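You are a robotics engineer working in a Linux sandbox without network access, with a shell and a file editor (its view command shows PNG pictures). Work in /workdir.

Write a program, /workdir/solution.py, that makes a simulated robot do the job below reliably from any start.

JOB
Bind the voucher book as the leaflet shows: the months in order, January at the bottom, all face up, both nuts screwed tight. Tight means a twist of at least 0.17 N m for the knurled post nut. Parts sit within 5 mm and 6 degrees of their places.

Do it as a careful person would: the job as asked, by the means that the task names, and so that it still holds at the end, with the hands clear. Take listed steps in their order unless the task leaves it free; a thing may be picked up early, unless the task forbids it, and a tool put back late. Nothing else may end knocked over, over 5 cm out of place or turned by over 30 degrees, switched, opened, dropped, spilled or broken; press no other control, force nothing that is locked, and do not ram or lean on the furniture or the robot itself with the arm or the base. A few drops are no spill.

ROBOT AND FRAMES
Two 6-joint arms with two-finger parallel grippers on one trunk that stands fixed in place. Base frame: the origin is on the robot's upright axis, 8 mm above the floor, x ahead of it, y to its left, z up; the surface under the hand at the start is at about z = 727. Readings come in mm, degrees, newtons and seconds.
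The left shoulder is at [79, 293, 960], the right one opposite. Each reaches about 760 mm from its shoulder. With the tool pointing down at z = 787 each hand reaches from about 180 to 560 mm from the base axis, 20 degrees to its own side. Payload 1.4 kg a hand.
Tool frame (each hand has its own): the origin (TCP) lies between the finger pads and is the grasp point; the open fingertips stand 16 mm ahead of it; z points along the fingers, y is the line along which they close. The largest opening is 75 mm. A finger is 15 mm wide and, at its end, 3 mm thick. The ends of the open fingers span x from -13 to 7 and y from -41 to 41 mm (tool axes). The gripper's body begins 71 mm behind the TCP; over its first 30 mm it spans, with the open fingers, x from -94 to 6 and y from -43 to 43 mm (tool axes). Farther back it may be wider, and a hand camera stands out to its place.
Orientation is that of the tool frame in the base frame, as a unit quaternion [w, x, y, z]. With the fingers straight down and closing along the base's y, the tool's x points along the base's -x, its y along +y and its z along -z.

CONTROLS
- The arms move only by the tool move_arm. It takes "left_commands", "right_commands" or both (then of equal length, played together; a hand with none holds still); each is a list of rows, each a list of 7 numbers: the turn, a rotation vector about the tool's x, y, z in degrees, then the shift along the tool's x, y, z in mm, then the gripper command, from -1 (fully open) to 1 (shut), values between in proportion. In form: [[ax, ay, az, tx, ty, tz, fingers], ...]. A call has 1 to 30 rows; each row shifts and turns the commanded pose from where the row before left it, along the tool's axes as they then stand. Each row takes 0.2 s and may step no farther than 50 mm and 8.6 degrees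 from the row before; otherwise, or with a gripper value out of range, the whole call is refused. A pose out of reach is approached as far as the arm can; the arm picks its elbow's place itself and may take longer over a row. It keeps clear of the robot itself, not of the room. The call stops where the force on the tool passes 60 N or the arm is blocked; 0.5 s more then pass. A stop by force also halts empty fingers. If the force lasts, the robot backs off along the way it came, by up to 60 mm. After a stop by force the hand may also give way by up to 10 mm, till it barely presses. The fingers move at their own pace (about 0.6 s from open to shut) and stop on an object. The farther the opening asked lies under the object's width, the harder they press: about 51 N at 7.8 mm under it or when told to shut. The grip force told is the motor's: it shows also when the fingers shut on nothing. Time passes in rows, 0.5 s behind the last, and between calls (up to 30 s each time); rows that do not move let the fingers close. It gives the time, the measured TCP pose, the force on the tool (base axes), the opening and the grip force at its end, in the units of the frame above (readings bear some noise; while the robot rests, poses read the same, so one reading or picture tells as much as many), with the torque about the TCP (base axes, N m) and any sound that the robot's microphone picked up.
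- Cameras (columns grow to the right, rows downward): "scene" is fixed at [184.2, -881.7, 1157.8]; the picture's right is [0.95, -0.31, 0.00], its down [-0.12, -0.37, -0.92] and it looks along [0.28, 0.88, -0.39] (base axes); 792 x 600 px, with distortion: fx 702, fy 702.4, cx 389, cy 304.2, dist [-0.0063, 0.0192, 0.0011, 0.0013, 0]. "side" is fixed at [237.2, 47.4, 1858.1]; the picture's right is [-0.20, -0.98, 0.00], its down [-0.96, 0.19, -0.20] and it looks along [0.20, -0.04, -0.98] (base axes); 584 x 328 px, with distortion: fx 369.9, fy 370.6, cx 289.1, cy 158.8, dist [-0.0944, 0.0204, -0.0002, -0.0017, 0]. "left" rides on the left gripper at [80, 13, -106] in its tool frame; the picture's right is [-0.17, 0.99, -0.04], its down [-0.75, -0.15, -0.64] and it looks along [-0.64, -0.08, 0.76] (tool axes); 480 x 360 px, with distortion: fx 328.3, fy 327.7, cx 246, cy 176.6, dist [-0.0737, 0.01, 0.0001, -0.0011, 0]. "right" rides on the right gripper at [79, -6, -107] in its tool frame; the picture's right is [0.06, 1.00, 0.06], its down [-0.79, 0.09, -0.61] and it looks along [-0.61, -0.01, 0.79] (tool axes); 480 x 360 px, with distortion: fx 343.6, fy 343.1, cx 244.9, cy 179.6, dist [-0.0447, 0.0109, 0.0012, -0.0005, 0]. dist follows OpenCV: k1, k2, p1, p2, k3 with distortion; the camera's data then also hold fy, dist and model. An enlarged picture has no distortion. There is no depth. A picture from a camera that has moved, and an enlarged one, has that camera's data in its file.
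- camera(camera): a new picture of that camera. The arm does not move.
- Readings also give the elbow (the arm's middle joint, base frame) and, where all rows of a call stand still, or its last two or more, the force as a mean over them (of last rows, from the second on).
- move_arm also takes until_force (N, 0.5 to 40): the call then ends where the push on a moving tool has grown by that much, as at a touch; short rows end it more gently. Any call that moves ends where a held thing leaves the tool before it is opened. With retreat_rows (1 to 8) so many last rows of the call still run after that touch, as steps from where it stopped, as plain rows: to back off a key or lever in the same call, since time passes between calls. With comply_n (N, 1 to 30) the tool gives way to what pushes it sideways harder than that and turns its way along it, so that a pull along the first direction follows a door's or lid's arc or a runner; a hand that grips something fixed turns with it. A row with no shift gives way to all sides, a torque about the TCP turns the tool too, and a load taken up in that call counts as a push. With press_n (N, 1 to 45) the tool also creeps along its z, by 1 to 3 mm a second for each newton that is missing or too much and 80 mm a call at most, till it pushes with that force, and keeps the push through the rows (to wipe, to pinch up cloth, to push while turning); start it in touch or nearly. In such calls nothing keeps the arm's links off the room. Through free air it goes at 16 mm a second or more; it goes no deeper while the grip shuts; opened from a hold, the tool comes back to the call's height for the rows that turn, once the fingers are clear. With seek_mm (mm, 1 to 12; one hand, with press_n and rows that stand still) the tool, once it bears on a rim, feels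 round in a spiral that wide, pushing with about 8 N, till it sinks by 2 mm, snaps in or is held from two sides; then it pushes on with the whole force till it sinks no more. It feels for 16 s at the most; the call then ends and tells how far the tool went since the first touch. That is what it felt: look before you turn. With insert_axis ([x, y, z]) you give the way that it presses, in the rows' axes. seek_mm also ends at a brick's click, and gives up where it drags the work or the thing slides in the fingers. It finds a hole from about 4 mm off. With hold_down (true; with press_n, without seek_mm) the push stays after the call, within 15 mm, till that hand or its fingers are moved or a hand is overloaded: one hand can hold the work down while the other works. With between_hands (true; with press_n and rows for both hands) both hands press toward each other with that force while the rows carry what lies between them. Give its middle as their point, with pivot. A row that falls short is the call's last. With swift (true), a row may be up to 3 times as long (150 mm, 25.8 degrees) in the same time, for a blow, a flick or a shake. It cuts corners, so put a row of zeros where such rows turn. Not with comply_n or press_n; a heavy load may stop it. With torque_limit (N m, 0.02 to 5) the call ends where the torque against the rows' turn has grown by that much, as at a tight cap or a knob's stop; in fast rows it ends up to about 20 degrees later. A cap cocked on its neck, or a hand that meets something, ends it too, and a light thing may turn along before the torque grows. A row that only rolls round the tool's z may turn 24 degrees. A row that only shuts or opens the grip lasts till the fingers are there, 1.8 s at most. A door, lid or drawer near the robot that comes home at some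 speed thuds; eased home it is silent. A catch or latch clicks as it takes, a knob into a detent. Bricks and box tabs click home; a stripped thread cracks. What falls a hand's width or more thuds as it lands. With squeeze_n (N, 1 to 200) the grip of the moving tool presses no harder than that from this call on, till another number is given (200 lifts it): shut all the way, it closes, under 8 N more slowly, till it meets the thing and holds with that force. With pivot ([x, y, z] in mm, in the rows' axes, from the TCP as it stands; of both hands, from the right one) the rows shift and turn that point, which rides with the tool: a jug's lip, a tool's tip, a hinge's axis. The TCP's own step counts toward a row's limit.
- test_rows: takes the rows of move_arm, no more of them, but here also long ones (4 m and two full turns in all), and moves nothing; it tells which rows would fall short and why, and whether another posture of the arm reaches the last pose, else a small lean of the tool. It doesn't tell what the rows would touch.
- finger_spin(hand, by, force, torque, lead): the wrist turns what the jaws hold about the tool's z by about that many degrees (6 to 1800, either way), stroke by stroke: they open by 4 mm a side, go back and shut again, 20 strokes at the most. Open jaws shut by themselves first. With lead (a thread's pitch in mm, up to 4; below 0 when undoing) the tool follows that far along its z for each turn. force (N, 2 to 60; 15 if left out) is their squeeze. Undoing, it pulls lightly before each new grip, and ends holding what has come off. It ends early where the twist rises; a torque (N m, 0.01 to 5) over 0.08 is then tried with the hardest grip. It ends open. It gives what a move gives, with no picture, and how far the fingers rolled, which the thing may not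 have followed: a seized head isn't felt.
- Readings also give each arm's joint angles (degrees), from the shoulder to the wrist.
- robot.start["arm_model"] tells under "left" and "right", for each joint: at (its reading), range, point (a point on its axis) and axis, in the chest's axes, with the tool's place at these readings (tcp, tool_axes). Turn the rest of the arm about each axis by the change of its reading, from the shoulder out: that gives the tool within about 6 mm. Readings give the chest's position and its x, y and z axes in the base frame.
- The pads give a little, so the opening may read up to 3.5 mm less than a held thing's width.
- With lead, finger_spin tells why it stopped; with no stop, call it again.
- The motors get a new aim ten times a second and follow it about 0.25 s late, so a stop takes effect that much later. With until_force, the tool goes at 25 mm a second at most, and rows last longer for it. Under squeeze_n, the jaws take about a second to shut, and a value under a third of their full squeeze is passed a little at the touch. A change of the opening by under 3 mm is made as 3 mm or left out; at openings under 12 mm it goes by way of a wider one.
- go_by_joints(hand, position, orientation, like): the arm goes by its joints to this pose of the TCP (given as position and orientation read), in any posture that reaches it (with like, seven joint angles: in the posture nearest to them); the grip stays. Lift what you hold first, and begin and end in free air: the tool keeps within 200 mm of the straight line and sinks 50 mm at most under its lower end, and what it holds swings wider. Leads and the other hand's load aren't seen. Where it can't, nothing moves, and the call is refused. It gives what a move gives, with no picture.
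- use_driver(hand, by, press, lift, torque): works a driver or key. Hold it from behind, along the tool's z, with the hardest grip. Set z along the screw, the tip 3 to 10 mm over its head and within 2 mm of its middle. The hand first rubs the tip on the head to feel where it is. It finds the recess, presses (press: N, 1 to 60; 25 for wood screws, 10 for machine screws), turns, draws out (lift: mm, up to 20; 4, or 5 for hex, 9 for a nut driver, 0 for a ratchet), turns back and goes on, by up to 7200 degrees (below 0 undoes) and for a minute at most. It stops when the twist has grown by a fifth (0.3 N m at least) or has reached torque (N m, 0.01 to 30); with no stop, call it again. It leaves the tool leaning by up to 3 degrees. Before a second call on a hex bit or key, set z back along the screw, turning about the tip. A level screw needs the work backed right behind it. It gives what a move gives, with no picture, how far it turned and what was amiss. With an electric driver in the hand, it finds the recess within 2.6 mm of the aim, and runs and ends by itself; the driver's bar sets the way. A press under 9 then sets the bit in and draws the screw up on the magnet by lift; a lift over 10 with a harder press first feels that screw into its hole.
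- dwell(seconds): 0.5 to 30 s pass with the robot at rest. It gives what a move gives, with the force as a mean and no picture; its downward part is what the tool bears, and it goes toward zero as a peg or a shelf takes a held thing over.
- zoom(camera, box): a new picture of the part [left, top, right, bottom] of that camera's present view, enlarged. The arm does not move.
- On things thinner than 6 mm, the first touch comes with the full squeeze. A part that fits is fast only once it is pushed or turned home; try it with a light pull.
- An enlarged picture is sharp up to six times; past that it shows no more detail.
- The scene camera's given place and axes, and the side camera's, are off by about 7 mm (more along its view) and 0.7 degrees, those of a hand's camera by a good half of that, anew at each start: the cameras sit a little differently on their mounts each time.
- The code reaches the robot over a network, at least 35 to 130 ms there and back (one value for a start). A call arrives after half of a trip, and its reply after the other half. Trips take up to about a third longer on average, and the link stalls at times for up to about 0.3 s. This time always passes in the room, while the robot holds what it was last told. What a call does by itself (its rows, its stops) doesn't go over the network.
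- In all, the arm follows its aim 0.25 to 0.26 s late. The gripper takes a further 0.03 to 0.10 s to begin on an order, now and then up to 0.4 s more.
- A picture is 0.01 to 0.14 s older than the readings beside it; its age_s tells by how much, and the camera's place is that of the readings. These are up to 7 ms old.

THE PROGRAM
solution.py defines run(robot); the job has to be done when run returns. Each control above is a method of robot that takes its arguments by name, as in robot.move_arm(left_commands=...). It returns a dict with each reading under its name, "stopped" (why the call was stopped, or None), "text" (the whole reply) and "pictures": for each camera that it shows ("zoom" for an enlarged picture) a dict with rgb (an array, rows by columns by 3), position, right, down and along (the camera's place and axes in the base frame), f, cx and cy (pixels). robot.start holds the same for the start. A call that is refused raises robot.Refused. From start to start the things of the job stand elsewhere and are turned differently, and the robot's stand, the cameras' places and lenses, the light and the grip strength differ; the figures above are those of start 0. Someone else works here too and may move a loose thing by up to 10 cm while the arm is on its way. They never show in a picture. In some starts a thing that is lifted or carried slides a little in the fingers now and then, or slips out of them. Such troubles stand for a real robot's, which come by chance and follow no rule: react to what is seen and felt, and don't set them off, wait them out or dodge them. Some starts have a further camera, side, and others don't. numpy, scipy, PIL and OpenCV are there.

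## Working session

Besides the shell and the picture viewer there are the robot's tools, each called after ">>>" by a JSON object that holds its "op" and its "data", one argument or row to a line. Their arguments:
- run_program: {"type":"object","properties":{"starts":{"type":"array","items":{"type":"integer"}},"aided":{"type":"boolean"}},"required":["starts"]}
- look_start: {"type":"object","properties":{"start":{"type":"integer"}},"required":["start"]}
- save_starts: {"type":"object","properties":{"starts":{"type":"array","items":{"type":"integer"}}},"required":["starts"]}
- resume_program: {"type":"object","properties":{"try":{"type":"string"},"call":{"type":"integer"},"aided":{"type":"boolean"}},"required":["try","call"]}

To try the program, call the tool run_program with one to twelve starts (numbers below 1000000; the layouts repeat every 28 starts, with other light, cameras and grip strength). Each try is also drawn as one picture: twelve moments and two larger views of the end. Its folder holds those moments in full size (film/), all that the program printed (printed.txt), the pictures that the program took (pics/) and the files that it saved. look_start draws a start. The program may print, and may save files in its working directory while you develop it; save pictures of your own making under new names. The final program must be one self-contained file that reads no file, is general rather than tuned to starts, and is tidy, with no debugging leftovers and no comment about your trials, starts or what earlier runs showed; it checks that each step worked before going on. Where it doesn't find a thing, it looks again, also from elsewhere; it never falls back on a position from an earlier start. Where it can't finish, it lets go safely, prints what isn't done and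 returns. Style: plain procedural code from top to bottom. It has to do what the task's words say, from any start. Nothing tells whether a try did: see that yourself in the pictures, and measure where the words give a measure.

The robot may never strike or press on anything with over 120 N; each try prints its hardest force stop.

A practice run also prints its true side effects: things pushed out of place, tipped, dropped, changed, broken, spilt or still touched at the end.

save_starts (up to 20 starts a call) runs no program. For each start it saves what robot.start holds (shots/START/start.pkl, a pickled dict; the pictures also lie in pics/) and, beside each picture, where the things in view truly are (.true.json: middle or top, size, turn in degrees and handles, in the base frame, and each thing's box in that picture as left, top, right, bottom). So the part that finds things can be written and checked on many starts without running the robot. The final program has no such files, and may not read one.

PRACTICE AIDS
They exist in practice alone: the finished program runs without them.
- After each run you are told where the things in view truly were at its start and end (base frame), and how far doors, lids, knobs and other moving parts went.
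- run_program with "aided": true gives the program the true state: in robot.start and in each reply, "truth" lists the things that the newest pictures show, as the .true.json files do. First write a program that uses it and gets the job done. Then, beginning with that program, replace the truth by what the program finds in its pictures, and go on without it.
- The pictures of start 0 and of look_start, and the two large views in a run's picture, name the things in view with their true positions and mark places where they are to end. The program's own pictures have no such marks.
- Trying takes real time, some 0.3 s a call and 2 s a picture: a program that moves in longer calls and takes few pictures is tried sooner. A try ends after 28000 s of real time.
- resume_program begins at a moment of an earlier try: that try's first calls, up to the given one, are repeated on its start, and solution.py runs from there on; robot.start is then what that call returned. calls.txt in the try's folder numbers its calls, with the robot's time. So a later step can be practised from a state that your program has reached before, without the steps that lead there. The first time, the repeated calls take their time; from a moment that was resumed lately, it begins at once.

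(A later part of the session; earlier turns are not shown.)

View /workdir/v/a.jpg

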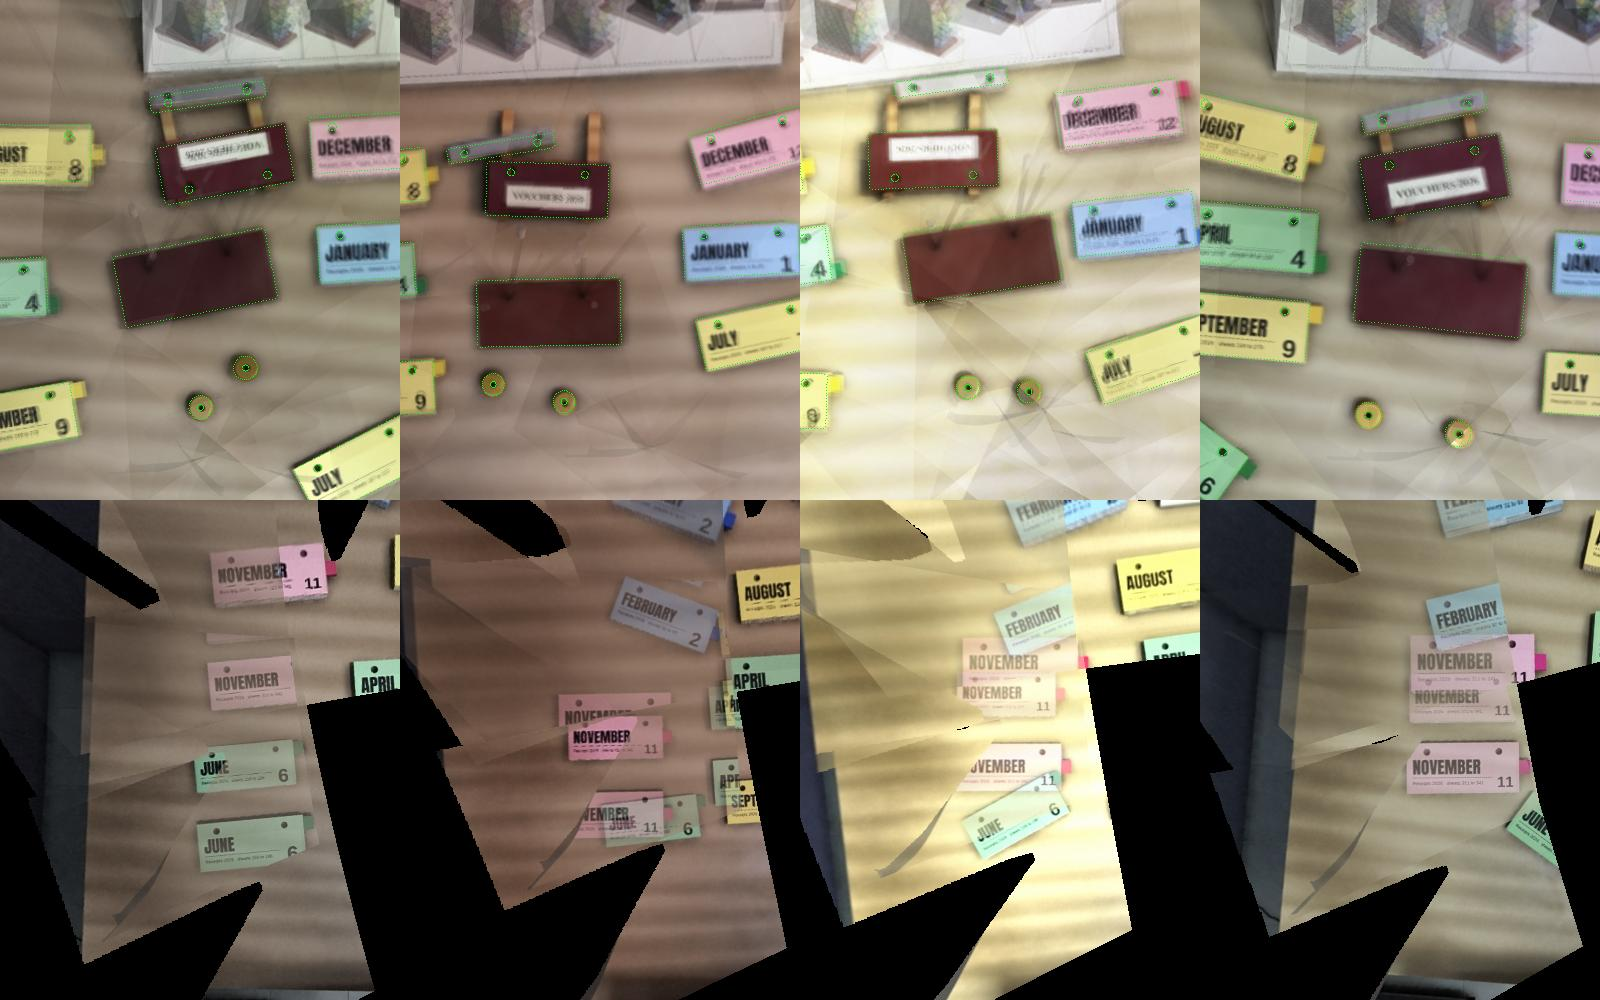

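View /workdir/v/b.jpg

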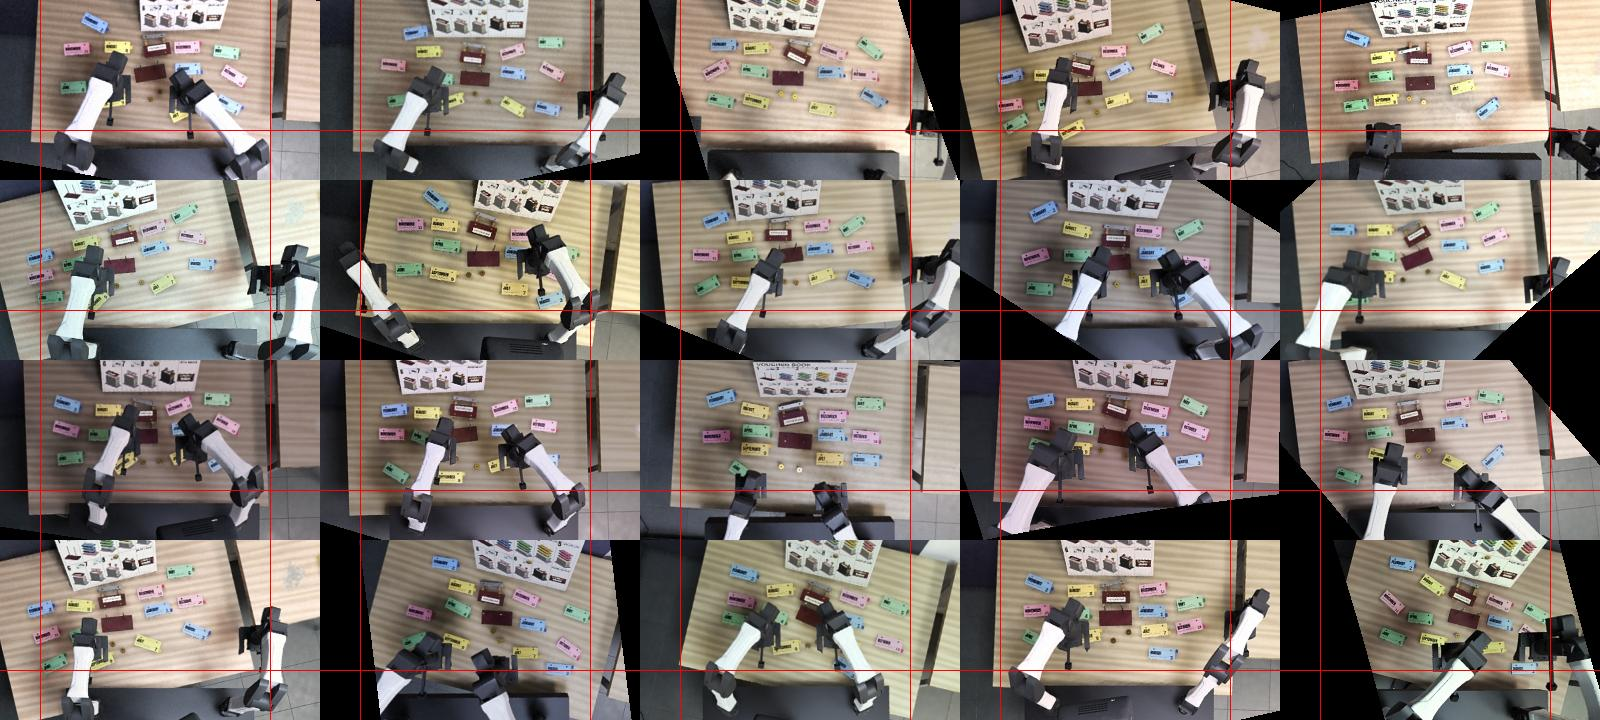

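```bash
cd /workdir; ls; cat src/a_head.py src/b_motion.py
```

```text
L
__pycache__
dev.py
harness.py
lib.py
lift_test.py
main.py
mont.py
o1.txt
o2.txt
obs5.pkl
pics
runs
shots
solution.py
src
start0
t1.py
t10.py
t11.py
t12.py
t13.py
t14.py
t15.py
t16.py
t2.py
t3.py
t4.py
t5.py
t6.py
t7.py
t8.py
t9.py
thread_test.py
v
vis.py
"""Binds the voucher book: twelve bundles in month order, cover, clamp bar, two nuts.

Units are mm and degrees; poses are 4 x 4 matrices. A part's frame lies in the middle
of its top face, with x along it (toward the tab) and y toward its holes. A "read" pose
of a tool is what the motors tell, a "true" pose is corrected by the calibration.
"""
import itertools
import math

import cv2
import numpy as np
from scipy.optimize import least_squares, linear_sum_assignment
from scipy.spatial.transform import Rotation

HANDS = ("left", "right")
SIDE = {"left": 1, "right": -1}
MONTHS = ("January", "February", "March", "April", "May", "June", "July", "August",
          "September", "October", "November", "December")
NUTS = ("first nut", "second nut")
UP = np.array([0.0, 0.0, 1.0])
HALF_TURN = np.diag([-1.0, -1.0, 1.0, 1.0])

# The parts at their nominal size; the common scale is measured.
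SIZE = {"bundle": (125, 56, 8), "cover": (132, 58, 4), "bar": (116, 16, 8),
        "back": (155, 72, 6), "nut": (25, 25, 14), "rack": (92, 115, 12)}
HOLES = {"bundle": [(-40, 18), (40, 18)], "cover": [(-40, 18), (40, 18)],
         "bar": [(-40, 0), (40, 0)], "back": [], "nut": [(0, 0)], "rack": []}
BORE = 3.8
RAIL_WIDTH = 10
POSTS = np.array([[-40.0, 18.0, 118.0], [40.0, 18.0, 118.0]])
QUARTER_HUES = (222, 140, 52, 342)

# The arm.
UPPER_ARM, FOREARM, WRIST_LINK = 264.0, 252.2, 74.0
WRIST = np.array([-44.0, 0.0, -166.3])
USUAL_GIVE = np.array([0, 0.04, 0.02, 0.45, 1.1, 0])
FULL_OPENING = 75.0


# ---------------------------------------------------------------- geometry

def frame(rotation=None, position=(0, 0, 0)):
    pose = np.eye(4)
    if rotation is not None:
        pose[:3, :3] = rotation
    pose[:3, 3] = position
    return pose


def rot(x=0.0, y=0.0, z=0.0):
    return cv2.Rodrigues(np.radians([float(x), float(y), float(z)]))[0]


def rotvec(pose):
    return np.degrees(cv2.Rodrigues(pose[:3, :3])[0].ravel())


def inv(pose):
    return frame(pose[:3, :3].T, -pose[:3, :3].T @ pose[:3, 3])


def difference(pose, other):
    """The turn and the shift that lead from pose to other, in the axes of pose."""
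    step = inv(pose) @ other
    return np.r_[rotvec(step), step[:3, 3]]


def apply(pose, points):
    return np.asarray(points, float) @ pose[:3, :3].T + pose[:3, 3]


def shifted(pose, step):
    return frame(pose[:3, :3], pose[:3, 3] + step)


def norm(vectors):
    return np.linalg.norm(vectors, axis=-1)


def bearing(vector):
    return math.degrees(math.atan2(vector[1], vector[0]))


def wrap(angle):
    return (angle + 180) % 360 - 180


def tilt(pose):
    return math.degrees(math.acos(min(1.0, pose[2, 2])))


def levelled(pose, z):
    return frame(rot(z=bearing(pose[:3, 0])), (pose[0, 3], pose[1, 3], z))


def resting(w, kind):
    """The height of the top face of a part that lies on the table."""
    return w["table"] + SIZE[kind][2] * w["scale"]


def corners(kind, scale):
    length, width, _ = SIZE[kind]
    return np.array([[1, 1, 0], [1, -1, 0], [-1, -1, 0], [-1, 1, 0]]) * [length, width, 0] * scale / 2


# ---------------------------------------------------------------- kinematics

def hinge(axis, angle, position=(0, 0, 0)):
    c, s = math.cos(math.radians(angle)), math.sin(math.radians(angle))
    x, y, z = position
    if axis == "z":
        return np.array([[c, -s, 0, x], [s, c, 0, y], [0, 0, 1, z], [0, 0, 0, 1]])
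    return np.array([[c, 0, s, x], [0, 1, 0, y], [-s, 0, c, z], [0, 0, 0, 1]])


def links(arm, q):
    """The frames of the six links and of the tool at the joint angles q."""
    steps = (hinge("z", q[0], arm["base"]), hinge("y", -q[1], (20, 0, 0)),
             hinge("y", q[2], (UPPER_ARM, 0, 0)), hinge("y", q[3], (FOREARM, 0, 0)),
             hinge("z", q[4], (WRIST_LINK, 0, 0)), hinge("y", 90) @ hinge("z", q[5]),
             hinge("z", 0, -WRIST))
    return list(itertools.accumulate(steps, np.matmul))


def joints(arm, pose):
    """The joint angles of a read pose, and the mm by which the arm could still stretch."""
    x, y, z = pose[:3, :3] @ WRIST + pose[:3, 3] - arm["base"]
    azimuth = math.atan2(y, x)
    local = hinge("z", -math.degrees(azimuth)) @ pose
    sideways = math.asin(max(-1.0, min(1.0, local[1, 2])))
    dip = math.atan2(-local[2, 2], local[0, 2])
    out, up = math.hypot(x, y) - 20 - WRIST_LINK * math.cos(dip), z + WRIST_LINK * math.sin(dip)
    span = math.hypot(out, up)
    cosine = (span ** 2 - UPPER_ARM ** 2 - FOREARM ** 2) / (2 * UPPER_ARM * FOREARM)
    bend = math.acos(max(-1.0, min(1.0, cosine)))
    rise = math.atan2(up, out) + math.atan2(FOREARM * math.sin(bend), UPPER_ARM + FOREARM * math.cos(bend))
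    across = (-math.sin(dip), 0, -math.cos(dip))
    roll = math.atan2(-local[:3, 1] @ across, local[:3, 0] @ across)
    return np.degrees([azimuth, rise, bend, dip + rise - bend, sideways, roll]), UPPER_ARM + FOREARM - span


def joint_errors(arm, q):
    """Offsets of the joints plus their give under the weight of the arm."""
    chain = links(arm, q)
    loads = [14.4 * apply(chain[1], (132, 0, 0)), 9.6 * apply(chain[2], (125, 0, 25)),
             4.6 * apply(chain[3], (55, 0, 50)), 3.9 * chain[4][:3, 3], 6.9 * apply(chain[6], (-38, 0, -90))]
    torque = np.zeros(6)
    for j, axis, weight in ((1, -chain[1][:3, 1], 39.4), (2, chain[2][:3, 1], 25.0),
                            (3, chain[3][:3, 1], 15.4), (4, chain[4][:3, 2], 10.8)):
        moment = (sum(loads[j - 1:]) - weight * chain[j][:3, 3]) / 1000
        torque[j] = axis[1] * moment[0] - axis[0] * moment[1]
    return arm["offset"] + arm["give"] * torque


def to_true(arm, read):
    q = joints(arm, read)[0]
    return links(arm, q + joint_errors(arm, q))[6] @ inv(links(arm, q)[6]) @ read @ arm["flange"]


def to_read(arm, true):
    goal = joints(arm, true @ inv(arm["flange"]))[0]
    q = goal - joint_errors(arm, goal)
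    return links(arm, goal - joint_errors(arm, q))[6]


def slack(arm, true):
    """How far (mm or degrees) a true pose lies inside the reach and the joints' ranges."""
    q, stretch = joints(arm, true @ inv(arm["flange"]))
    if stretch <= 0:
        return stretch - 2
    q = q - arm["usual_error"]
    return min(stretch - 2, q[2] - 9, 140 - q[2], 100 - q[3], 86 - abs(q[4]), 116.5 - abs(q[5]), q[1] + 25)


# ---------------------------------------------------------------- moving

def read_pose(reply, hand):
    s, x, y, z = reply[hand + "_orientation"]
    return frame(Rotation.from_quat([x, y, z, s]).as_matrix(), reply[hand + "_position"])


def here(w, hand):
    return to_true(w[hand], read_pose(w["reply"], hand))


def aimed(w, hand):
    return to_true(w[hand], w[hand]["aim"])


def opening(w, hand):
    return w["reply"][hand + "_opening"]


def tool_pose(position, heading, pitch=0.0, lean=0.0):
    """Fingers down, tool x toward heading; pitch tips the fingers toward tool x, lean sideways."""
    return frame(rot(z=heading) @ rot(x=180 + lean) @ rot(y=pitch), position)


def line(start, end, step=40.0):
    turn, shift = rotvec(inv(start) @ end), end[:3, 3] - start[:3, 3]
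    count = max(1, math.ceil(norm(shift) / step), math.ceil(norm(turn) / 7))
    return [frame(start[:3, :3] @ rot(*turn * k / count), start[:3, 3] + shift * k / count)
            for k in range(1, count + 1)]


def swing(arm, start, end, step=35.0):
    """True poses from start to end with all joints turning evenly."""
    first, last = (joints(arm, pose @ inv(arm["flange"]))[0] for pose in (start, end))
    count = len(line(start, end, step))
    while True:
        poses = [links(arm, first + (last - first) * k / count)[6] @ arm["flange"] for k in range(count + 1)]
        if all(len(line(a, b, step)) == 1 for a, b in zip(poses, poses[1:])):
            return poses[1:]
        count += 1 + count // 6


def follow(w, hand, poses, gap=None, **options):
    """Leads the tool through true poses, with the fingers told to stand gap mm apart."""
    arm = w[hand]
    if gap is not None:
        arm["gap"] = gap
    aims = [arm["aim"]]
    for pose in poses:
        aims += line(aims[-1], to_read(arm, pose), 48)
    for first in range(0, len(aims) - 1, 30):
        chunk = aims[first:first + 31]
        steps = [inv(a) @ b for a, b in zip(chunk, chunk[1:])]
        rows = [[*rotvec(s).tolist(), *s[:3, 3].tolist(), float(1 - 2 * arm["gap"] / FULL_OPENING)] for s in steps]
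        w["reply"] = w["robot"].move_arm(**{hand + "_commands": rows}, **options)
        arm["aim"] = chunk[-1]
        if w["reply"]["stopped"] or "out of reach" in w["reply"]["text"]:
            arm["aim"] = read_pose(w["reply"], hand)
            return False
    return True


def straight(w, hand, goal, step=30.0, gap=None, **options):
    return follow(w, hand, line(aimed(w, hand), goal, step), gap, **options)



def trim(w, hand, share=0.6):
    """Takes over a share of how far the free tool rests from its aim, so that the next move makes up for it."""
    arm = w[hand]
    off = share * difference(arm["aim"], read_pose(w["reply"], hand))
    arm["aim"] = arm["aim"] @ frame(rot(*off[:3]), off[3:])
```

```bash
cd /workdir; cat src/c_vision.py
```

```text
# ---------------------------------------------------------------- pictures

def given_camera(picture):
    axes = np.array([picture["right"], picture["down"], picture["along"]]).T
    return frame(Rotation.from_matrix(axes).as_matrix(), picture["position"])


def pixels(picture, points):
    """Projects points that are given in the camera's frame."""
    depth = np.maximum(points[..., 2], 1.0)
    x, y = points[..., 0] / depth, points[..., 1] / depth
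    k1, k2, p1, p2, k3 = picture.get("dist", np.zeros(5))
    rr = np.minimum(x * x + y * y, 2.0)
    gain = 1 + rr * (k1 + rr * (k2 + rr * k3)) + np.clip(2 * (p1 * y + p2 * x), -0.1, 0.1)
    return np.stack([picture["f"] * (x * gain + p2 * rr) + picture["cx"],
                     picture.get("fy", picture["f"]) * (y * gain + p1 * rr) + picture["cy"]], -1)


def project(picture, points):
    return pixels(picture, apply(inv(picture["camera"]), points))


def sample(image, places):
    flat = np.clip(places, -9, 9999).astype(np.float32).reshape(len(places), -1, 2)
    values = cv2.remap(image, flat, None, cv2.INTER_LINEAR, borderMode=cv2.BORDER_REPLICATE)
    return values.reshape(places.shape[:-1] + image.shape[2:])


def free_view(picture, mount, gap):
    """1 where a hand's picture isn't covered by its own gripper."""
    hidden = np.zeros(picture["rgb"].shape[:2], np.uint8)
    finger = np.array([(7, 0, 16), (7, 2, 16), (-5, 0, 16), (7, 0, -62), (7, 19, -48), (7, 20, -62),
                       (-60, 0, -36), (-94, 20, -45)])
    solids = [(finger + (0, gap / 2, 0)) * (1, side, 1) for side in (-1, 1)]
    solids.append(list(itertools.product((6, -94), (-60, 60), (-64, -85))))
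    for solid in solids:
        hull = cv2.convexHull(pixels(picture, apply(inv(mount), solid)).round().astype(np.int32))
        cv2.fillConvexPoly(hidden, hull, 1)
    hidden = cv2.dilate(hidden, np.ones((2 * round(picture["f"] / 110) + 1,) * 2, np.uint8))
    hidden[:3] = hidden[-3:] = hidden[:, :3] = hidden[:, -3:] = 1
    return (1 - hidden).astype(np.float32)


def register(w, picture):
    """Gives a hand's picture its calibrated camera pose and its mask."""
    arm = w[picture["hand"]]
    picture["tool"] = to_true(arm, picture["read"])
    picture["camera"] = picture["tool"] @ arm["mount"]
    picture["free"] = free_view(picture, arm["mount"], picture["gap"])
    return picture


def snap(w, hand, box=None):
    if box is None:
        picture = dict(w["robot"].camera(camera=hand)["pictures"][hand])
    else:
        picture = dict(w["robot"].zoom(camera=hand, box=[int(edge) for edge in box])["pictures"]["zoom"])
    picture.update(hand=hand, gap=opening(w, hand), read=given_camera(picture) @ inv(w[hand]["given_mount"]),
                   tone=np.log(picture["rgb"].astype(np.float32) + 40) * 1.15)
    return register(w, picture)


def nearest(pictures, pose, count=4):
    """The pictures that show the surroundings of a pose best."""
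    ring = apply(pose, [(x, y, 0) for x in (-45, 0, 45) for y in (-20, 20)])

    def worth(picture):
        return sample(picture["free"], project(picture, ring)).mean() / norm(picture["camera"][:3, 3] - pose[:3, 3]) ** 2

    return sorted(pictures, key=worth)[-count:]


def colours(pictures, pose, points):
    """The mean colour at points of a part over the pictures that show them, else NaN."""
    total, count = 0.0, 0.0
    for picture in pictures:
        places = project(picture, apply(pose, points))
        weight = (sample(picture["free"], places) > 0.99)[:, None] / norm(picture["camera"][:3, 3] - pose[:3, 3]) ** 4
        total, count = total + weight * sample(picture["rgb"], places), count + weight
    return total / np.where(count > 0, count, np.nan)


def patch(pictures, pose, scale, xs, ys):
    """The colours seen over a rectangle of a part's top face."""
    points = [(x, y, 0) for x in np.linspace(*xs, 12) for y in np.linspace(*ys, 5)]
    values = colours(pictures, pose, np.array(points) * scale)
    values = values[~np.isnan(values[:, 0])]
    return values if len(values) >= 20 else None


# ---------------------------------------------------------------- finding parts by their outlines

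def outline(kind, step=3.0):
    """Points on the edges of a top face, their outward normals, and the edge (0 to 3) or ring they lie on."""
    a, b = SIZE[kind][0] / 2, SIZE[kind][1] / 2
    boxes, rings = [(0, a)], [(centre, BORE, -1) for centre in HOLES[kind]]
    if kind == "nut":
        boxes, rings = [], [((0, 0), 3.2, -1), ((0, 0), 11.8, 1)]
    if kind == "rack":
        boxes = [(side * (a - RAIL_WIDTH / 2), RAIL_WIDTH / 2) for side in (-1, 1)]
    rows = []
    for middle, a in boxes:
        for group, (nx, ny) in enumerate(((1, 0), (-1, 0), (0, 1), (0, -1))):
            half = (b if nx else a) - 2.5
            rows += [(middle + nx * a + ny * t, ny * b + nx * t, nx, ny, group)
                     for t in np.linspace(-half, half, int(2 * half / step) + 2)]
    for group, ((x, y), radius, sense) in enumerate(rings, 4):
        for t in np.linspace(0, 2 * np.pi, max(16, int(9 * radius / step)), endpoint=False):
            c, s = math.cos(t), math.sin(t)
            rows.append((x + radius * c, y + radius * s, sense * c, sense * s, group))
    rows = np.array(rows)
    return np.pad(rows[:, :2], ((0, 0), (0, 1))), np.pad(rows[:, 2:4], ((0, 0), (0, 1))), rows[:, 4].astype(int)


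def edge_map(pictures, grid):
    """Edge directions (as doubled angles) that the pictures show on a level grid."""
    total, count = np.zeros(grid.shape[:2] + (2,), np.float32), np.full(grid.shape[:2], 1e-6, np.float32)
    for picture in pictures:
        coarse = grid[::4, ::4]
        places = project(picture, coarse).astype(np.float32)
        near = ((200 / norm(coarse - picture["camera"][:3, 3])) ** 4).astype(np.float32)
        rows, columns = np.indices(grid.shape[:2], np.float32) / 4
        places, near = (cv2.remap(m, columns, rows, cv2.INTER_LINEAR) for m in (places, near))
        weight = cv2.erode(sample(picture["free"], places), np.ones((5, 5))) * near
        if not weight.any():
            continue
        top = cv2.GaussianBlur(sample(picture["tone"], places), (0, 0), 0.8)
        gx, gy = cv2.Sobel(top, -1, 1, 0, scale=1 / 8), cv2.Sobel(top, -1, 0, 1, scale=1 / 8)
        xx, yy, xy = (cv2.transform(m, np.ones((1, 3))) for m in (gx * gx, gy * gy, gx * gy))
        total += np.stack([xx - yy, 2 * xy], -1) * (weight / (xx + yy + 0.035 ** 2))[..., None]
        count += weight
    return cv2.GaussianBlur(total / count[..., None], (0, 0), 0.8)


def level_grid(centre, nx, ny, cell):
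    xs, ys = (np.arange(-n, n + 1) * cell for n in (nx, ny))
    return np.stack(np.broadcast_arrays(xs[None, :], ys[:, None], 0.0), -1) + centre


def match(edges, points, normals, weights, half):
    """How well edge points, given in cells and at most half from their middle, match at each place of an edge map."""
    at = (points + half).round().astype(int)
    u, v, _ = normals.T
    template = np.zeros((2 * half + 1, 2 * half + 1, 2), np.float32)
    np.add.at(template, (at[:, 1], at[:, 0]), np.stack([u * u - v * v, 2 * u * v], -1) * weights[:, None])
    return cv2.matchTemplate(edges, template, cv2.TM_CCORR) / np.float32(weights.sum())


def find_tip(picture, guess, scale):
    """The middle of a post's flat tip within 8 mm of the guess and at its height, and the score of the match."""
    eye, cell, half = picture["camera"][:3, 3], 0.16, 90
    away = bearing(guess - eye)
    rows = [(angle, 1.75, 0) for angle in range(0, 360, 10)] + [(angle, 2.9, 2) for angle in range(-90, 91, 6)]
    rows += [(angle, 2.85, depth) for angle in (-90, 90) for depth in range(3, 26)]
    normals = np.array([rot(z=away + angle)[:, 0] for angle, _, _ in rows])
    points = guess + scale * np.array([radius * n - depth * UP for n, (_, radius, depth) in zip(normals, rows)])
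    points = eye + (points - eye) * ((guess[2] - eye[2]) / (points[:, 2:] - eye[2]))
    grid = level_grid(guess, half + 50, half + 50, cell)
    scores = match(edge_map([picture], grid), np.clip((points - guess) / cell, -half, half), normals,
                   np.ones(len(rows)), half)
    i, j = np.unravel_index(scores.argmax(), scores.shape)
    return grid[i + half, j + half], float(scores[i, j])


def search(pictures, kind, scale, centre, reach, yaws=None, most=3):
    """Level poses round centre at which the outline matches best, as (score, pose)."""
    cell = 1.0 if kind == "nut" else 2.0
    if yaws is None:
        yaws = [0] if kind == "nut" else range(-180, 0, 3)
    half = int(math.hypot(*SIZE[kind][:2]) * scale / 2 / cell) + 2
    nx, ny = half + (np.broadcast_to(reach, 2) / cell).astype(int)
    grid = level_grid(centre, 2 * nx, 2 * ny, cell / 2)
    edges = np.ascontiguousarray(edge_map(pictures, grid)[::2, ::2])
    points, normals, groups = outline(kind, cell / 2)
    weights = 1 / np.sqrt(np.bincount(groups)[groups])
    best = np.full((2 * (ny - half) + 1, 2 * (nx - half) + 1), -1, np.float32)
    best_yaw = np.zeros_like(best)
    for yaw in yaws:
        score = match(edges, points @ rot(z=yaw).T * scale / cell, normals @ rot(z=yaw).T, weights, half)
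        best_yaw[score > best] = yaw
        best = np.maximum(best, score)
    found = []
    while len(found) < most and best.max() > 0.2:
        i, j = np.unravel_index(best.argmax(), best.shape)
        found.append((float(best[i, j]), frame(rot(z=best_yaw[i, j]), grid[2 * (i + half), 2 * (j + half)])))
        cv2.circle(best, (int(j), int(i)), int(max(SIZE[kind][1] * 0.7, 12) / cell), 0, -1)
    return found


def edge_offsets(picture, pose, kind, scale, span):
    """For each outline point: pixels to the nearest edge, their change with the pose, and weights."""
    points, normals, groups = outline(kind)
    points = points * scale
    view = inv(picture["camera"]) @ pose
    at = pixels(picture, apply(view, points))
    seen = sample(picture["free"], at) > 0.99
    if seen.sum() < 8:
        return None

    def moved(step):
        return pixels(picture, apply(view, points + step)) - at

    along = moved(0.1 * np.cross(UP, normals))
    along /= norm(along)[:, None] + 1e-9
    across = np.stack([along[:, 1], -along[:, 0]], -1)
    per_mm = picture["f"] / max(view[2, 3], 30)
    width = 0.6 * span * max(per_mm, 1)
    steps = np.linspace(-2.5, 2.5, 41) * max(width, 1.2)
    taps = np.where(groups < 4, 1, 0.3)[:, None, None] * np.linspace(-per_mm, per_mm, 5)[:, None] * along[:, None]
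    places = (at[:, None] + steps[:, None] * across[:, None])[:, :, None] + taps[:, None]
    profile = cv2.GaussianBlur(sample(picture["tone"], places).mean(2), (21, 1), 0.6 / (steps[1] - steps[0]))
    slope = norm(np.gradient(profile, steps, axis=1))
    inner = slope[:, 1:-1]
    peaks = (inner >= slope[:, :-2]) & (inner > slope[:, 2:])
    k = (peaks * inner / (inner + 0.15) * np.exp(-0.5 * (steps[1:-1] / (1.5 * width)) ** 2)).argmax(1)
    before, peak, after = (slope[np.arange(len(k)), k + n] for n in range(3))
    offset = steps[k + 1] + (steps[1] - steps[0]) * np.clip((after - before) / (4 * peak - 2 * before - 2 * after + 1e-9), -1, 1)
    # A side face that is too narrow to resolve draws the edge toward its middle.
    wall = (moved(-UP * SIZE[kind][2] * scale) * across).sum(1) * (((inv(view)[:3, 3] - points) * normals).sum(1) > 0)
    narrow = np.abs(wall) < 2.5
    strength = seen * peaks[np.arange(len(k)), k] * peak ** 2 / (peak ** 2 + 0.03 ** 2)
    motions = [np.radians(np.cross(axis, points)) for axis in np.eye(3)] + list(np.eye(3))
    change = np.stack([(moved(0.01 * motion) * across).sum(1) * 100 for motion in motions], 1)
    return {"offset": offset - 0.4 * wall * narrow, "change": change, "strength": strength, "seen": seen,
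            "weight": strength / np.where(narrow, 1 + wall ** 2, 1.5), "group": groups,
            "width": np.full(len(k), width), "near": np.full(len(k), max(0.8, 0.5 * per_mm))}


def fit(pictures, kind, scale, start, tip=1.0, rise=2.0):
    """Moves a pose onto the edges in the pictures; tip and rise say how far it may tilt and leave its height."""
    turns = {"nut": (0.05, 0.05, 0.05), "bar": (0.2, tip, 20)}.get(kind, (tip, tip, 20))
    pose, hold = start, 1 / np.array([*turns, 30, 30, rise], float) ** 2
    loose = 1.0 if len(pictures) == 1 else 1.8
    for span in (4, 3, 2, 1.5 * loose, loose, loose):
        views = [view for view in (edge_offsets(p, pose, kind, scale, span) for p in pictures) if view]
        if not views:
            return {"pose": start, "score": 0.0, "seen": 0.0, "groups": np.zeros(6)}
        e = {key: np.concatenate([view[key] for view in views]) for key in views[0]}
        back = difference(pose, start)
        step = np.zeros(6)
        for _ in range(4):
            weight = e["weight"] / (1 + ((e["offset"] - e["change"] @ step) / (0.7 * e["width"])) ** 2) ** 2
            firmness = e["change"].T @ (e["change"] * weight[:, None])
            step = np.linalg.solve(firmness + np.diag(hold), e["change"].T @ (weight * e["offset"]) + hold * back)
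        pose = pose @ frame(rot(*step[:3]), step[3:])
    good = e["strength"] * (np.abs(e["offset"] - e["change"] @ step) < loose * e["near"])
    return {"pose": pose, "firmness": firmness, "score": good.sum() / e["seen"].sum(),
            "seen": np.any([view["seen"] for view in views], 0).mean(),
            "groups": np.bincount(e["group"], good, 6) / np.maximum(np.bincount(e["group"], e["seen"], 6), 1)}


def print_contrast(pictures, pose, scale):
    """How much darker the month's name is than the blank band between the holes."""
    name, blank = patch(pictures, pose, scale, (-54, -28), (-6, 8)), patch(pictures, pose, scale, (-32, 20), (14, 24))
    return 0.0 if name is None or blank is None else 1 - name.mean() / (blank.mean() + 1)


def month_costs(pictures, pose, scale):
    """How badly a bundle matches each month: the colour tells the quarter, the tab's place the month in it."""
    face = patch(pictures, pose, scale, (36, 58), (-6, 11))
    tabs = [patch(pictures, pose, scale, (65.5, 71), (y - 4, y + 4)) for y in (-18, 0, 18)]
    if face is None or any(tab is None for tab in tabs):
        return np.full(12, 3.0)
    face, tabs = np.log(np.median(face, 0) + 10), np.log(np.array([np.median(tab, 0) for tab in tabs]) + 10)
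    to_chroma = np.array([[1, -0.5, -0.5], [0, 0.866, -0.866]])
    costs = []
    for hue, place in itertools.product(QUARTER_HUES, range(3)):
        bare = np.delete(tabs, place, 0)
        tab, unlike = to_chroma @ (tabs[place] - bare.mean(0)), norm(to_chroma @ (bare[0] - bare[1]))
        off_hue = abs(wrap(bearing(to_chroma @ (tabs[place] + face)) - hue))
        costs.append(off_hue / 40 + min(2.0, (unlike + 0.05) / (norm(tab) + 0.01)))
    return np.array(costs)
```

```bash
cd /workdir; cat src/d_survey.py src/e_parts.py
```

```text
# ---------------------------------------------------------------- calibration

def begin(robot):
    """The state of the job: the arms' calibration and aims, the table, and where the parts are."""
    w = {"robot": robot, "reply": robot.start, "table": robot.start["chest position"][2] - 225, "scale": 1.0,
         "parts": {}, "bound": []}
    for hand in HANDS:
        read = read_pose(robot.start, hand)
        mount = inv(read) @ given_camera(robot.start["pictures"][hand])
        x, y, _ = robot.start["arm_model"][hand]["point"][0]
        w[hand] = {"base": np.array([x, y, round(robot.start["chest position"][2])]), "aim": read,
                   "gap": FULL_OPENING, "given_mount": mount, "mount": mount, "flange": np.eye(4),
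                   "offset": np.zeros(6), "give": USUAL_GIVE, "usual_error": np.zeros(6), "load": None,
                   "lens": robot.start["pictures"][hand]}
    return w


def park_pose(w, hand):
    return tool_pose((280, SIDE[hand] * 410, w["table"] + 230), 180 + SIDE[hand] * 20)


def survey_poses(w, hand, nudge=0.0):
    """High poses, clear of the posts, from which a hand's camera covers its side of the table."""
    views = ((340, 450, 205, 95, 15, 0), (500, 450, 190, 95, 20, -15), (420, 330, 230, 150, -4, 0),
             (490, 400, 185, 200, -12, 0), (500, 250, 185, 175, -12, 0), (480, 120, 185, 155, -12, 0),
             (510, 130, 190, 85, 25, -22), (440, 30, 190, 75, 15, -16), (390, 30, 190, 150, -5, 0),
             (420, -70, 195, 245, 38, 12), (450, 90, 190, 255, 20, 0), (590, 110, 200, 258, 25, 22),
             (290, 210, 205, 265, 25, 0), (430, 230, 180, 280, 30, 0), (610, 260, 195, 275, 20, 24),
             (580, 420, 195, 285, 15, 20), (400, 400, 215, 290, 15, 0))
    side = SIDE[hand]
    return [tool_pose((x - abs(nudge), side * (y + nudge), w["table"] + z), side * heading, pitch, side * lean)
            for x, y, z, heading, pitch, lean in views]


def find_mount(arm, pictures):
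    """Corrects the camera's place on the hand from where it sees the open fingertips."""
    grey = np.mean([picture["rgb"].max(2) for picture in pictures], 0).astype(np.float32)
    mount, tips = arm["given_mount"], []
    ys, zs = np.meshgrid(np.arange(22, 56, 0.2), np.arange(-12, 36, 0.2))
    for side in (-1, 1):
        plane = np.stack([np.full_like(ys, 7), side * ys, zs], -1)
        view = sample(grey, pixels(pictures[0], apply(inv(mount), plane)))
        dark = view < (np.percentile(view, 3) + np.percentile(view, 60)) / 2
        _, labels, stats, _ = cv2.connectedComponentsWithStats(dark.astype(np.uint8))
        finger = labels == 1 + (stats[1:, cv2.CC_STAT_AREA] * (stats[1:, cv2.CC_STAT_TOP] == 0)).argmax()
        end = zs[finger].max()
        tips.append(np.array([7, side * ys[finger & (zs > end - 2)].mean(), end]))
    stretch = (pictures[0]["gap"] + 3.3) / norm(tips[1] - tips[0])
    return frame(mount[:3, :3], (7, 0, 15.3) - stretch * (np.mean(tips, 0) - mount[:3, 3]))


def sighting(picture, scale, result):
    """A bundle's pose before a camera, at nominal size, and the weights with which it counts."""
    view = inv(picture["camera"]) @ result["pose"]
    view[:3, 3] /= scale
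    doubt = np.linalg.inv(result["firmness"] + 1e-4 * np.eye(6)) + np.diag([0.3, 0.3, 0.15, 0.7, 0.7, 0.7]) ** 2
    return {"picture": picture, "view": view, "weights": np.linalg.cholesky(np.linalg.inv(doubt)).T}


def sightings_in(w, picture, scales, reach):
    """The bundles that one picture shows, with the camera's pose known only roughly."""
    eye, ray = picture["camera"][:3, 3], picture["camera"][:3, :3] @ (0, -0.15, 1)
    below = eye + ray * (resting(w, "bundle") - eye[2]) / ray[2]
    matches = [(score, scale, pose) for scale in scales
               for score, pose in search([picture], "bundle", scale, below, reach, range(0, 180, 5), 5)]
    found = []
    for _, scale, pose in sorted(matches, key=lambda match: -match[0])[:8]:
        pose = max(pose, pose @ HALF_TURN, key=lambda turned: print_contrast([picture], turned, scale))
        result = fit([picture], "bundle", scale, pose, 6, 25)
        if 0.4 < result["score"] < 0.9:
            result = fit([picture], "bundle", scale, result["pose"], 6, 25)
        if result["score"] > 0.8 and result["seen"] > 0.6 and print_contrast([picture], result["pose"], scale) > 0.2:
            new = sighting(picture, scale, result)
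            if all(norm(new["view"][:3, 3] - other["view"][:3, 3]) > 40 for other in found):
                found.append(new)
    return found


def calibrate(w, sightings):
    """Fits the joints' errors, the table's height and the parts' scale to bundles seen from many poses."""
    spots, owners = [], []
    for seen in sightings:
        pose = seen["picture"]["camera"] @ seen["view"]
        eye = seen["picture"]["camera"][:3, 3]
        ray = pose[:3, 3] - eye
        spot = np.r_[(eye + ray * (w["table"] + 8 - eye[2]) / ray[2])[:2], bearing(pose[:3, 0])]
        same = [k for k, other in enumerate(spots) if norm(other[:2] - spot[:2]) < 45 and abs(wrap(other[2] - spot[2])) < 12]
        owners.append(same[0] if same else len(spots))
        if not same:
            spots.append(spot)
    spread = np.array(([1.0, 0.7, 0.7, 2.0, 2.0, 2.0] + [0.03, 0.03, 0.25, 0.4] + [0.6] * 3 + [0.8] * 3) * 2 + [15, 0.08])
    first_table, cameras = w["table"], {}

    def adopt(x):
        for hand, part in zip(HANDS, (x[:16], x[16:32])):
            w[hand].update(offset=part[:6], give=USUAL_GIVE + np.r_[0, part[6:10], 0],
                           flange=frame(rot(*part[10:13]), part[13:]))
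        w["table"], w["scale"] = first_table + x[32], 1 + x[33]

    def misfit(x):
        adopt(x)
        key = x[:32].tobytes()
        if key not in cameras:
            pictures = [seen["picture"] for seen in sightings]
            cameras[key] = np.array([to_true(w[p["hand"]], p["read"]) @ w[p["hand"]]["mount"] for p in pictures])
        views = np.array([seen["view"] for seen in sightings])
        views[:, :3, 3] *= w["scale"]
        places = np.array([inv(hinge("z", yaw, (px, py, resting(w, "bundle")))) for px, py, yaw in x[34:].reshape(-1, 3)])
        off = places[owners] @ cameras[key] @ views
        errors = np.c_[Rotation.from_matrix(off[:, :3, :3]).as_rotvec(degrees=True), off[:, :3, 3] / w["scale"]]
        return np.r_[(np.array([seen["weights"] for seen in sightings]) @ errors[..., None]).ravel(), x[:34] / spread]

    x = np.r_[np.zeros(34), np.ravel(spots)]
    for loss in ("soft_l1", "cauchy"):
        x = least_squares(misfit, x, loss=loss, f_scale=3, x_scale=np.r_[spread, np.full(3 * len(spots), 5)], max_nfev=25).x
    adopt(x)
    for hand in HANDS:
        w[hand]["usual_error"] = joint_errors(w[hand], np.array([0, 30, 45, 60, 0, 0]))
    return misfit(x)


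def adjust(w, pictures):
    """Calibrates both arms from the survey's pictures, coarsely first."""
    for hand in HANDS:
        w[hand]["mount"] = find_mount(w[hand], [picture for picture in pictures if picture["hand"] == hand])
    for factors, reach, steep in (((0.9, 0.965, 1.035, 1.11), 150, 0.85), ((0.97, 1.03), 170, 0.8), ((1,), 210, 0)):
        sightings = [seen for picture in pictures if -register(w, picture)["camera"][2, 2] > steep
                     for seen in sightings_in(w, picture, w["scale"] * np.array(factors), reach)]
        if len(sightings) < 6:
            return False
        r = calibrate(w, sightings)
        log(len(sightings), np.array([w["table"], w["scale"] * 100, np.median(abs(r)), np.percentile(abs(r), 95)]))
    for picture in pictures:
        register(w, picture)
    return True


# ---------------------------------------------------------------- knowing where the parts are

def kind_of(name):
    return "bundle" if name in MONTHS else name.split()[-1]


def post_contrast(pictures, pose, scale):
    """How clearly two upright posts stand on a back at this pose."""
    contrasts = []
    for picture, post in itertools.product(pictures, POSTS):
        axis = apply(pose, [post * (1, 1, share) * scale for share in np.linspace(0.1, 0.95, 30)])
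        aside = np.cross(UP, axis[0] - picture["camera"][:3, 3])
        places = [project(picture, axis + aside * offset / norm(aside)) for offset in (-6, 0, 6)]
        left, middle, right = (sample(picture["tone"], at) for at in places)
        ridge = np.minimum(norm(middle - left), norm(middle - right)) - norm(left - right)
        contrasts += list(np.clip(ridge, 0, 0.2)[sample(picture["free"], places[1]) > 0.99])
    return np.mean(contrasts) if len(contrasts) > 10 else 0.0


def likeness(pictures, kind, pose, scale):
    """Over 1 where the face at this pose is coloured like such a part, and the right way round."""
    if kind == "bundle":
        return print_contrast(pictures, pose, scale) / 0.2
    areas = {"cover": (((-40, 40), (-22, -3)), ((-32, 32), (5, 25))), "bar": (((-30, 30), (-4, 4)),) * 2,
             "back": (((-65, 65), (-30, 0)), ((-30, 30), (0, 30))), "nut": (((5, 9), (-4, 4)), ((-1, 1), (-1, 1)))}
    patches = [patch(pictures, pose, scale, *area) for area in areas[kind]]
    if patches[0] is None or patches[1] is None:
        return 0.0
    first, second = (np.median(values, 0) + 5 for values in patches)
    if kind == "cover":
        return min(first[1] / second[1] / 2, second[0] / second[1] / 1.25 + first[1] / second[1] / 50)
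    if kind == "back":
        return min(first[0] / first[1], second[0] / second[1]) / 1.3
    if kind == "nut":
        return min(first[0] / first[2] / 1.5, first[0] / second[0] / 1.1)
    return 1.5 * first.min() / first.max()


def candidates(w, pictures, kind, centre, reach, most, yaws=None):
    """Fits of a kind of part round centre whose edges and colours are right, best first."""
    found, scale = [], w["scale"]
    for match_score, pose in search(pictures, kind, scale, centre, reach, yaws, most):
        best = nearest(pictures, pose)
        if yaws is None and kind in ("bundle", "cover"):
            pose = max(pose, pose @ HALF_TURN, key=lambda turned: likeness(best, kind, turned, scale))
        if yaws is None and kind == "back":
            pose = max(pose, pose @ HALF_TURN, key=lambda turned: post_contrast(best, turned, scale))
        result = fit(best, kind, scale, pose, 3 if kind in ("cover", "bar") else 1, 3)
        if result["score"] > 0.55 and result["seen"] > 0.45 and likeness(best, kind, result["pose"], scale) > 1:
            found.append(dict(result, merit=result["score"] + match_score, pictures=best))
    return sorted(found, key=lambda result: -result["merit"])


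def covered(w, parts, point):
    """Whether a point lies over or under one of the parts."""
    return any((np.abs(apply(inv(pose), point)[:2]) < corners(kind_of(name), w["scale"])[0, :2]).all()
               for name, pose in parts.items() if name != "rack")


def find_parts(w, pictures, names):
    """The poses of those of the named parts that the survey's pictures show."""
    parts, scale = {}, w["scale"]

    def anywhere(kind, most, lifts=(0,)):
        found = [result for lift in lifts
                 for result in candidates(w, pictures, kind, (520, 30, resting(w, kind) + lift), (350, 620), most)]
        return sorted((r for r in found if not covered(w, parts, r["pose"][:3, 3])), key=lambda r: -r["merit"])

    on_rack = (0, SIZE["rack"][2] * scale)
    for name, lifts in (("back", (0,)), ("cover", on_rack)):
        if name in names:
            parts.update(zip([name], (result["pose"] for result in anywhere(name, 6, lifts))))
    months, found = [name for name in MONTHS if name in names], anywhere("bundle", 18)
    if months and found:
        costs = np.array([month_costs(r["pictures"], r["pose"], scale) + 3 * (1.6 - r["merit"]) for r in found])
        costs = np.minimum(costs[:, [MONTHS.index(name) for name in months]], 3)
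        log("month costs", costs[linear_sum_assignment(costs)], len(found))
        parts.update({months[j]: found[i]["pose"] for i, j in zip(*linear_sum_assignment(costs)) if costs[i, j] < 3})
    if "bar" in names:
        parts.update(zip(["bar"], (result["pose"] for result in anywhere("bar", 20, on_rack))))
    parts.update(zip([name for name in NUTS if name in names], (result["pose"] for result in anywhere("nut", 8))))
    if "rack" in names and "cover" in parts:
        centre = (*parts["cover"][:2, 3], resting(w, "rack"))
        parts.update(zip(["rack"], (pose for _, pose in search(pictures, "rack", scale, centre, 70, range(-130, -49, 2)))))
    return parts
```

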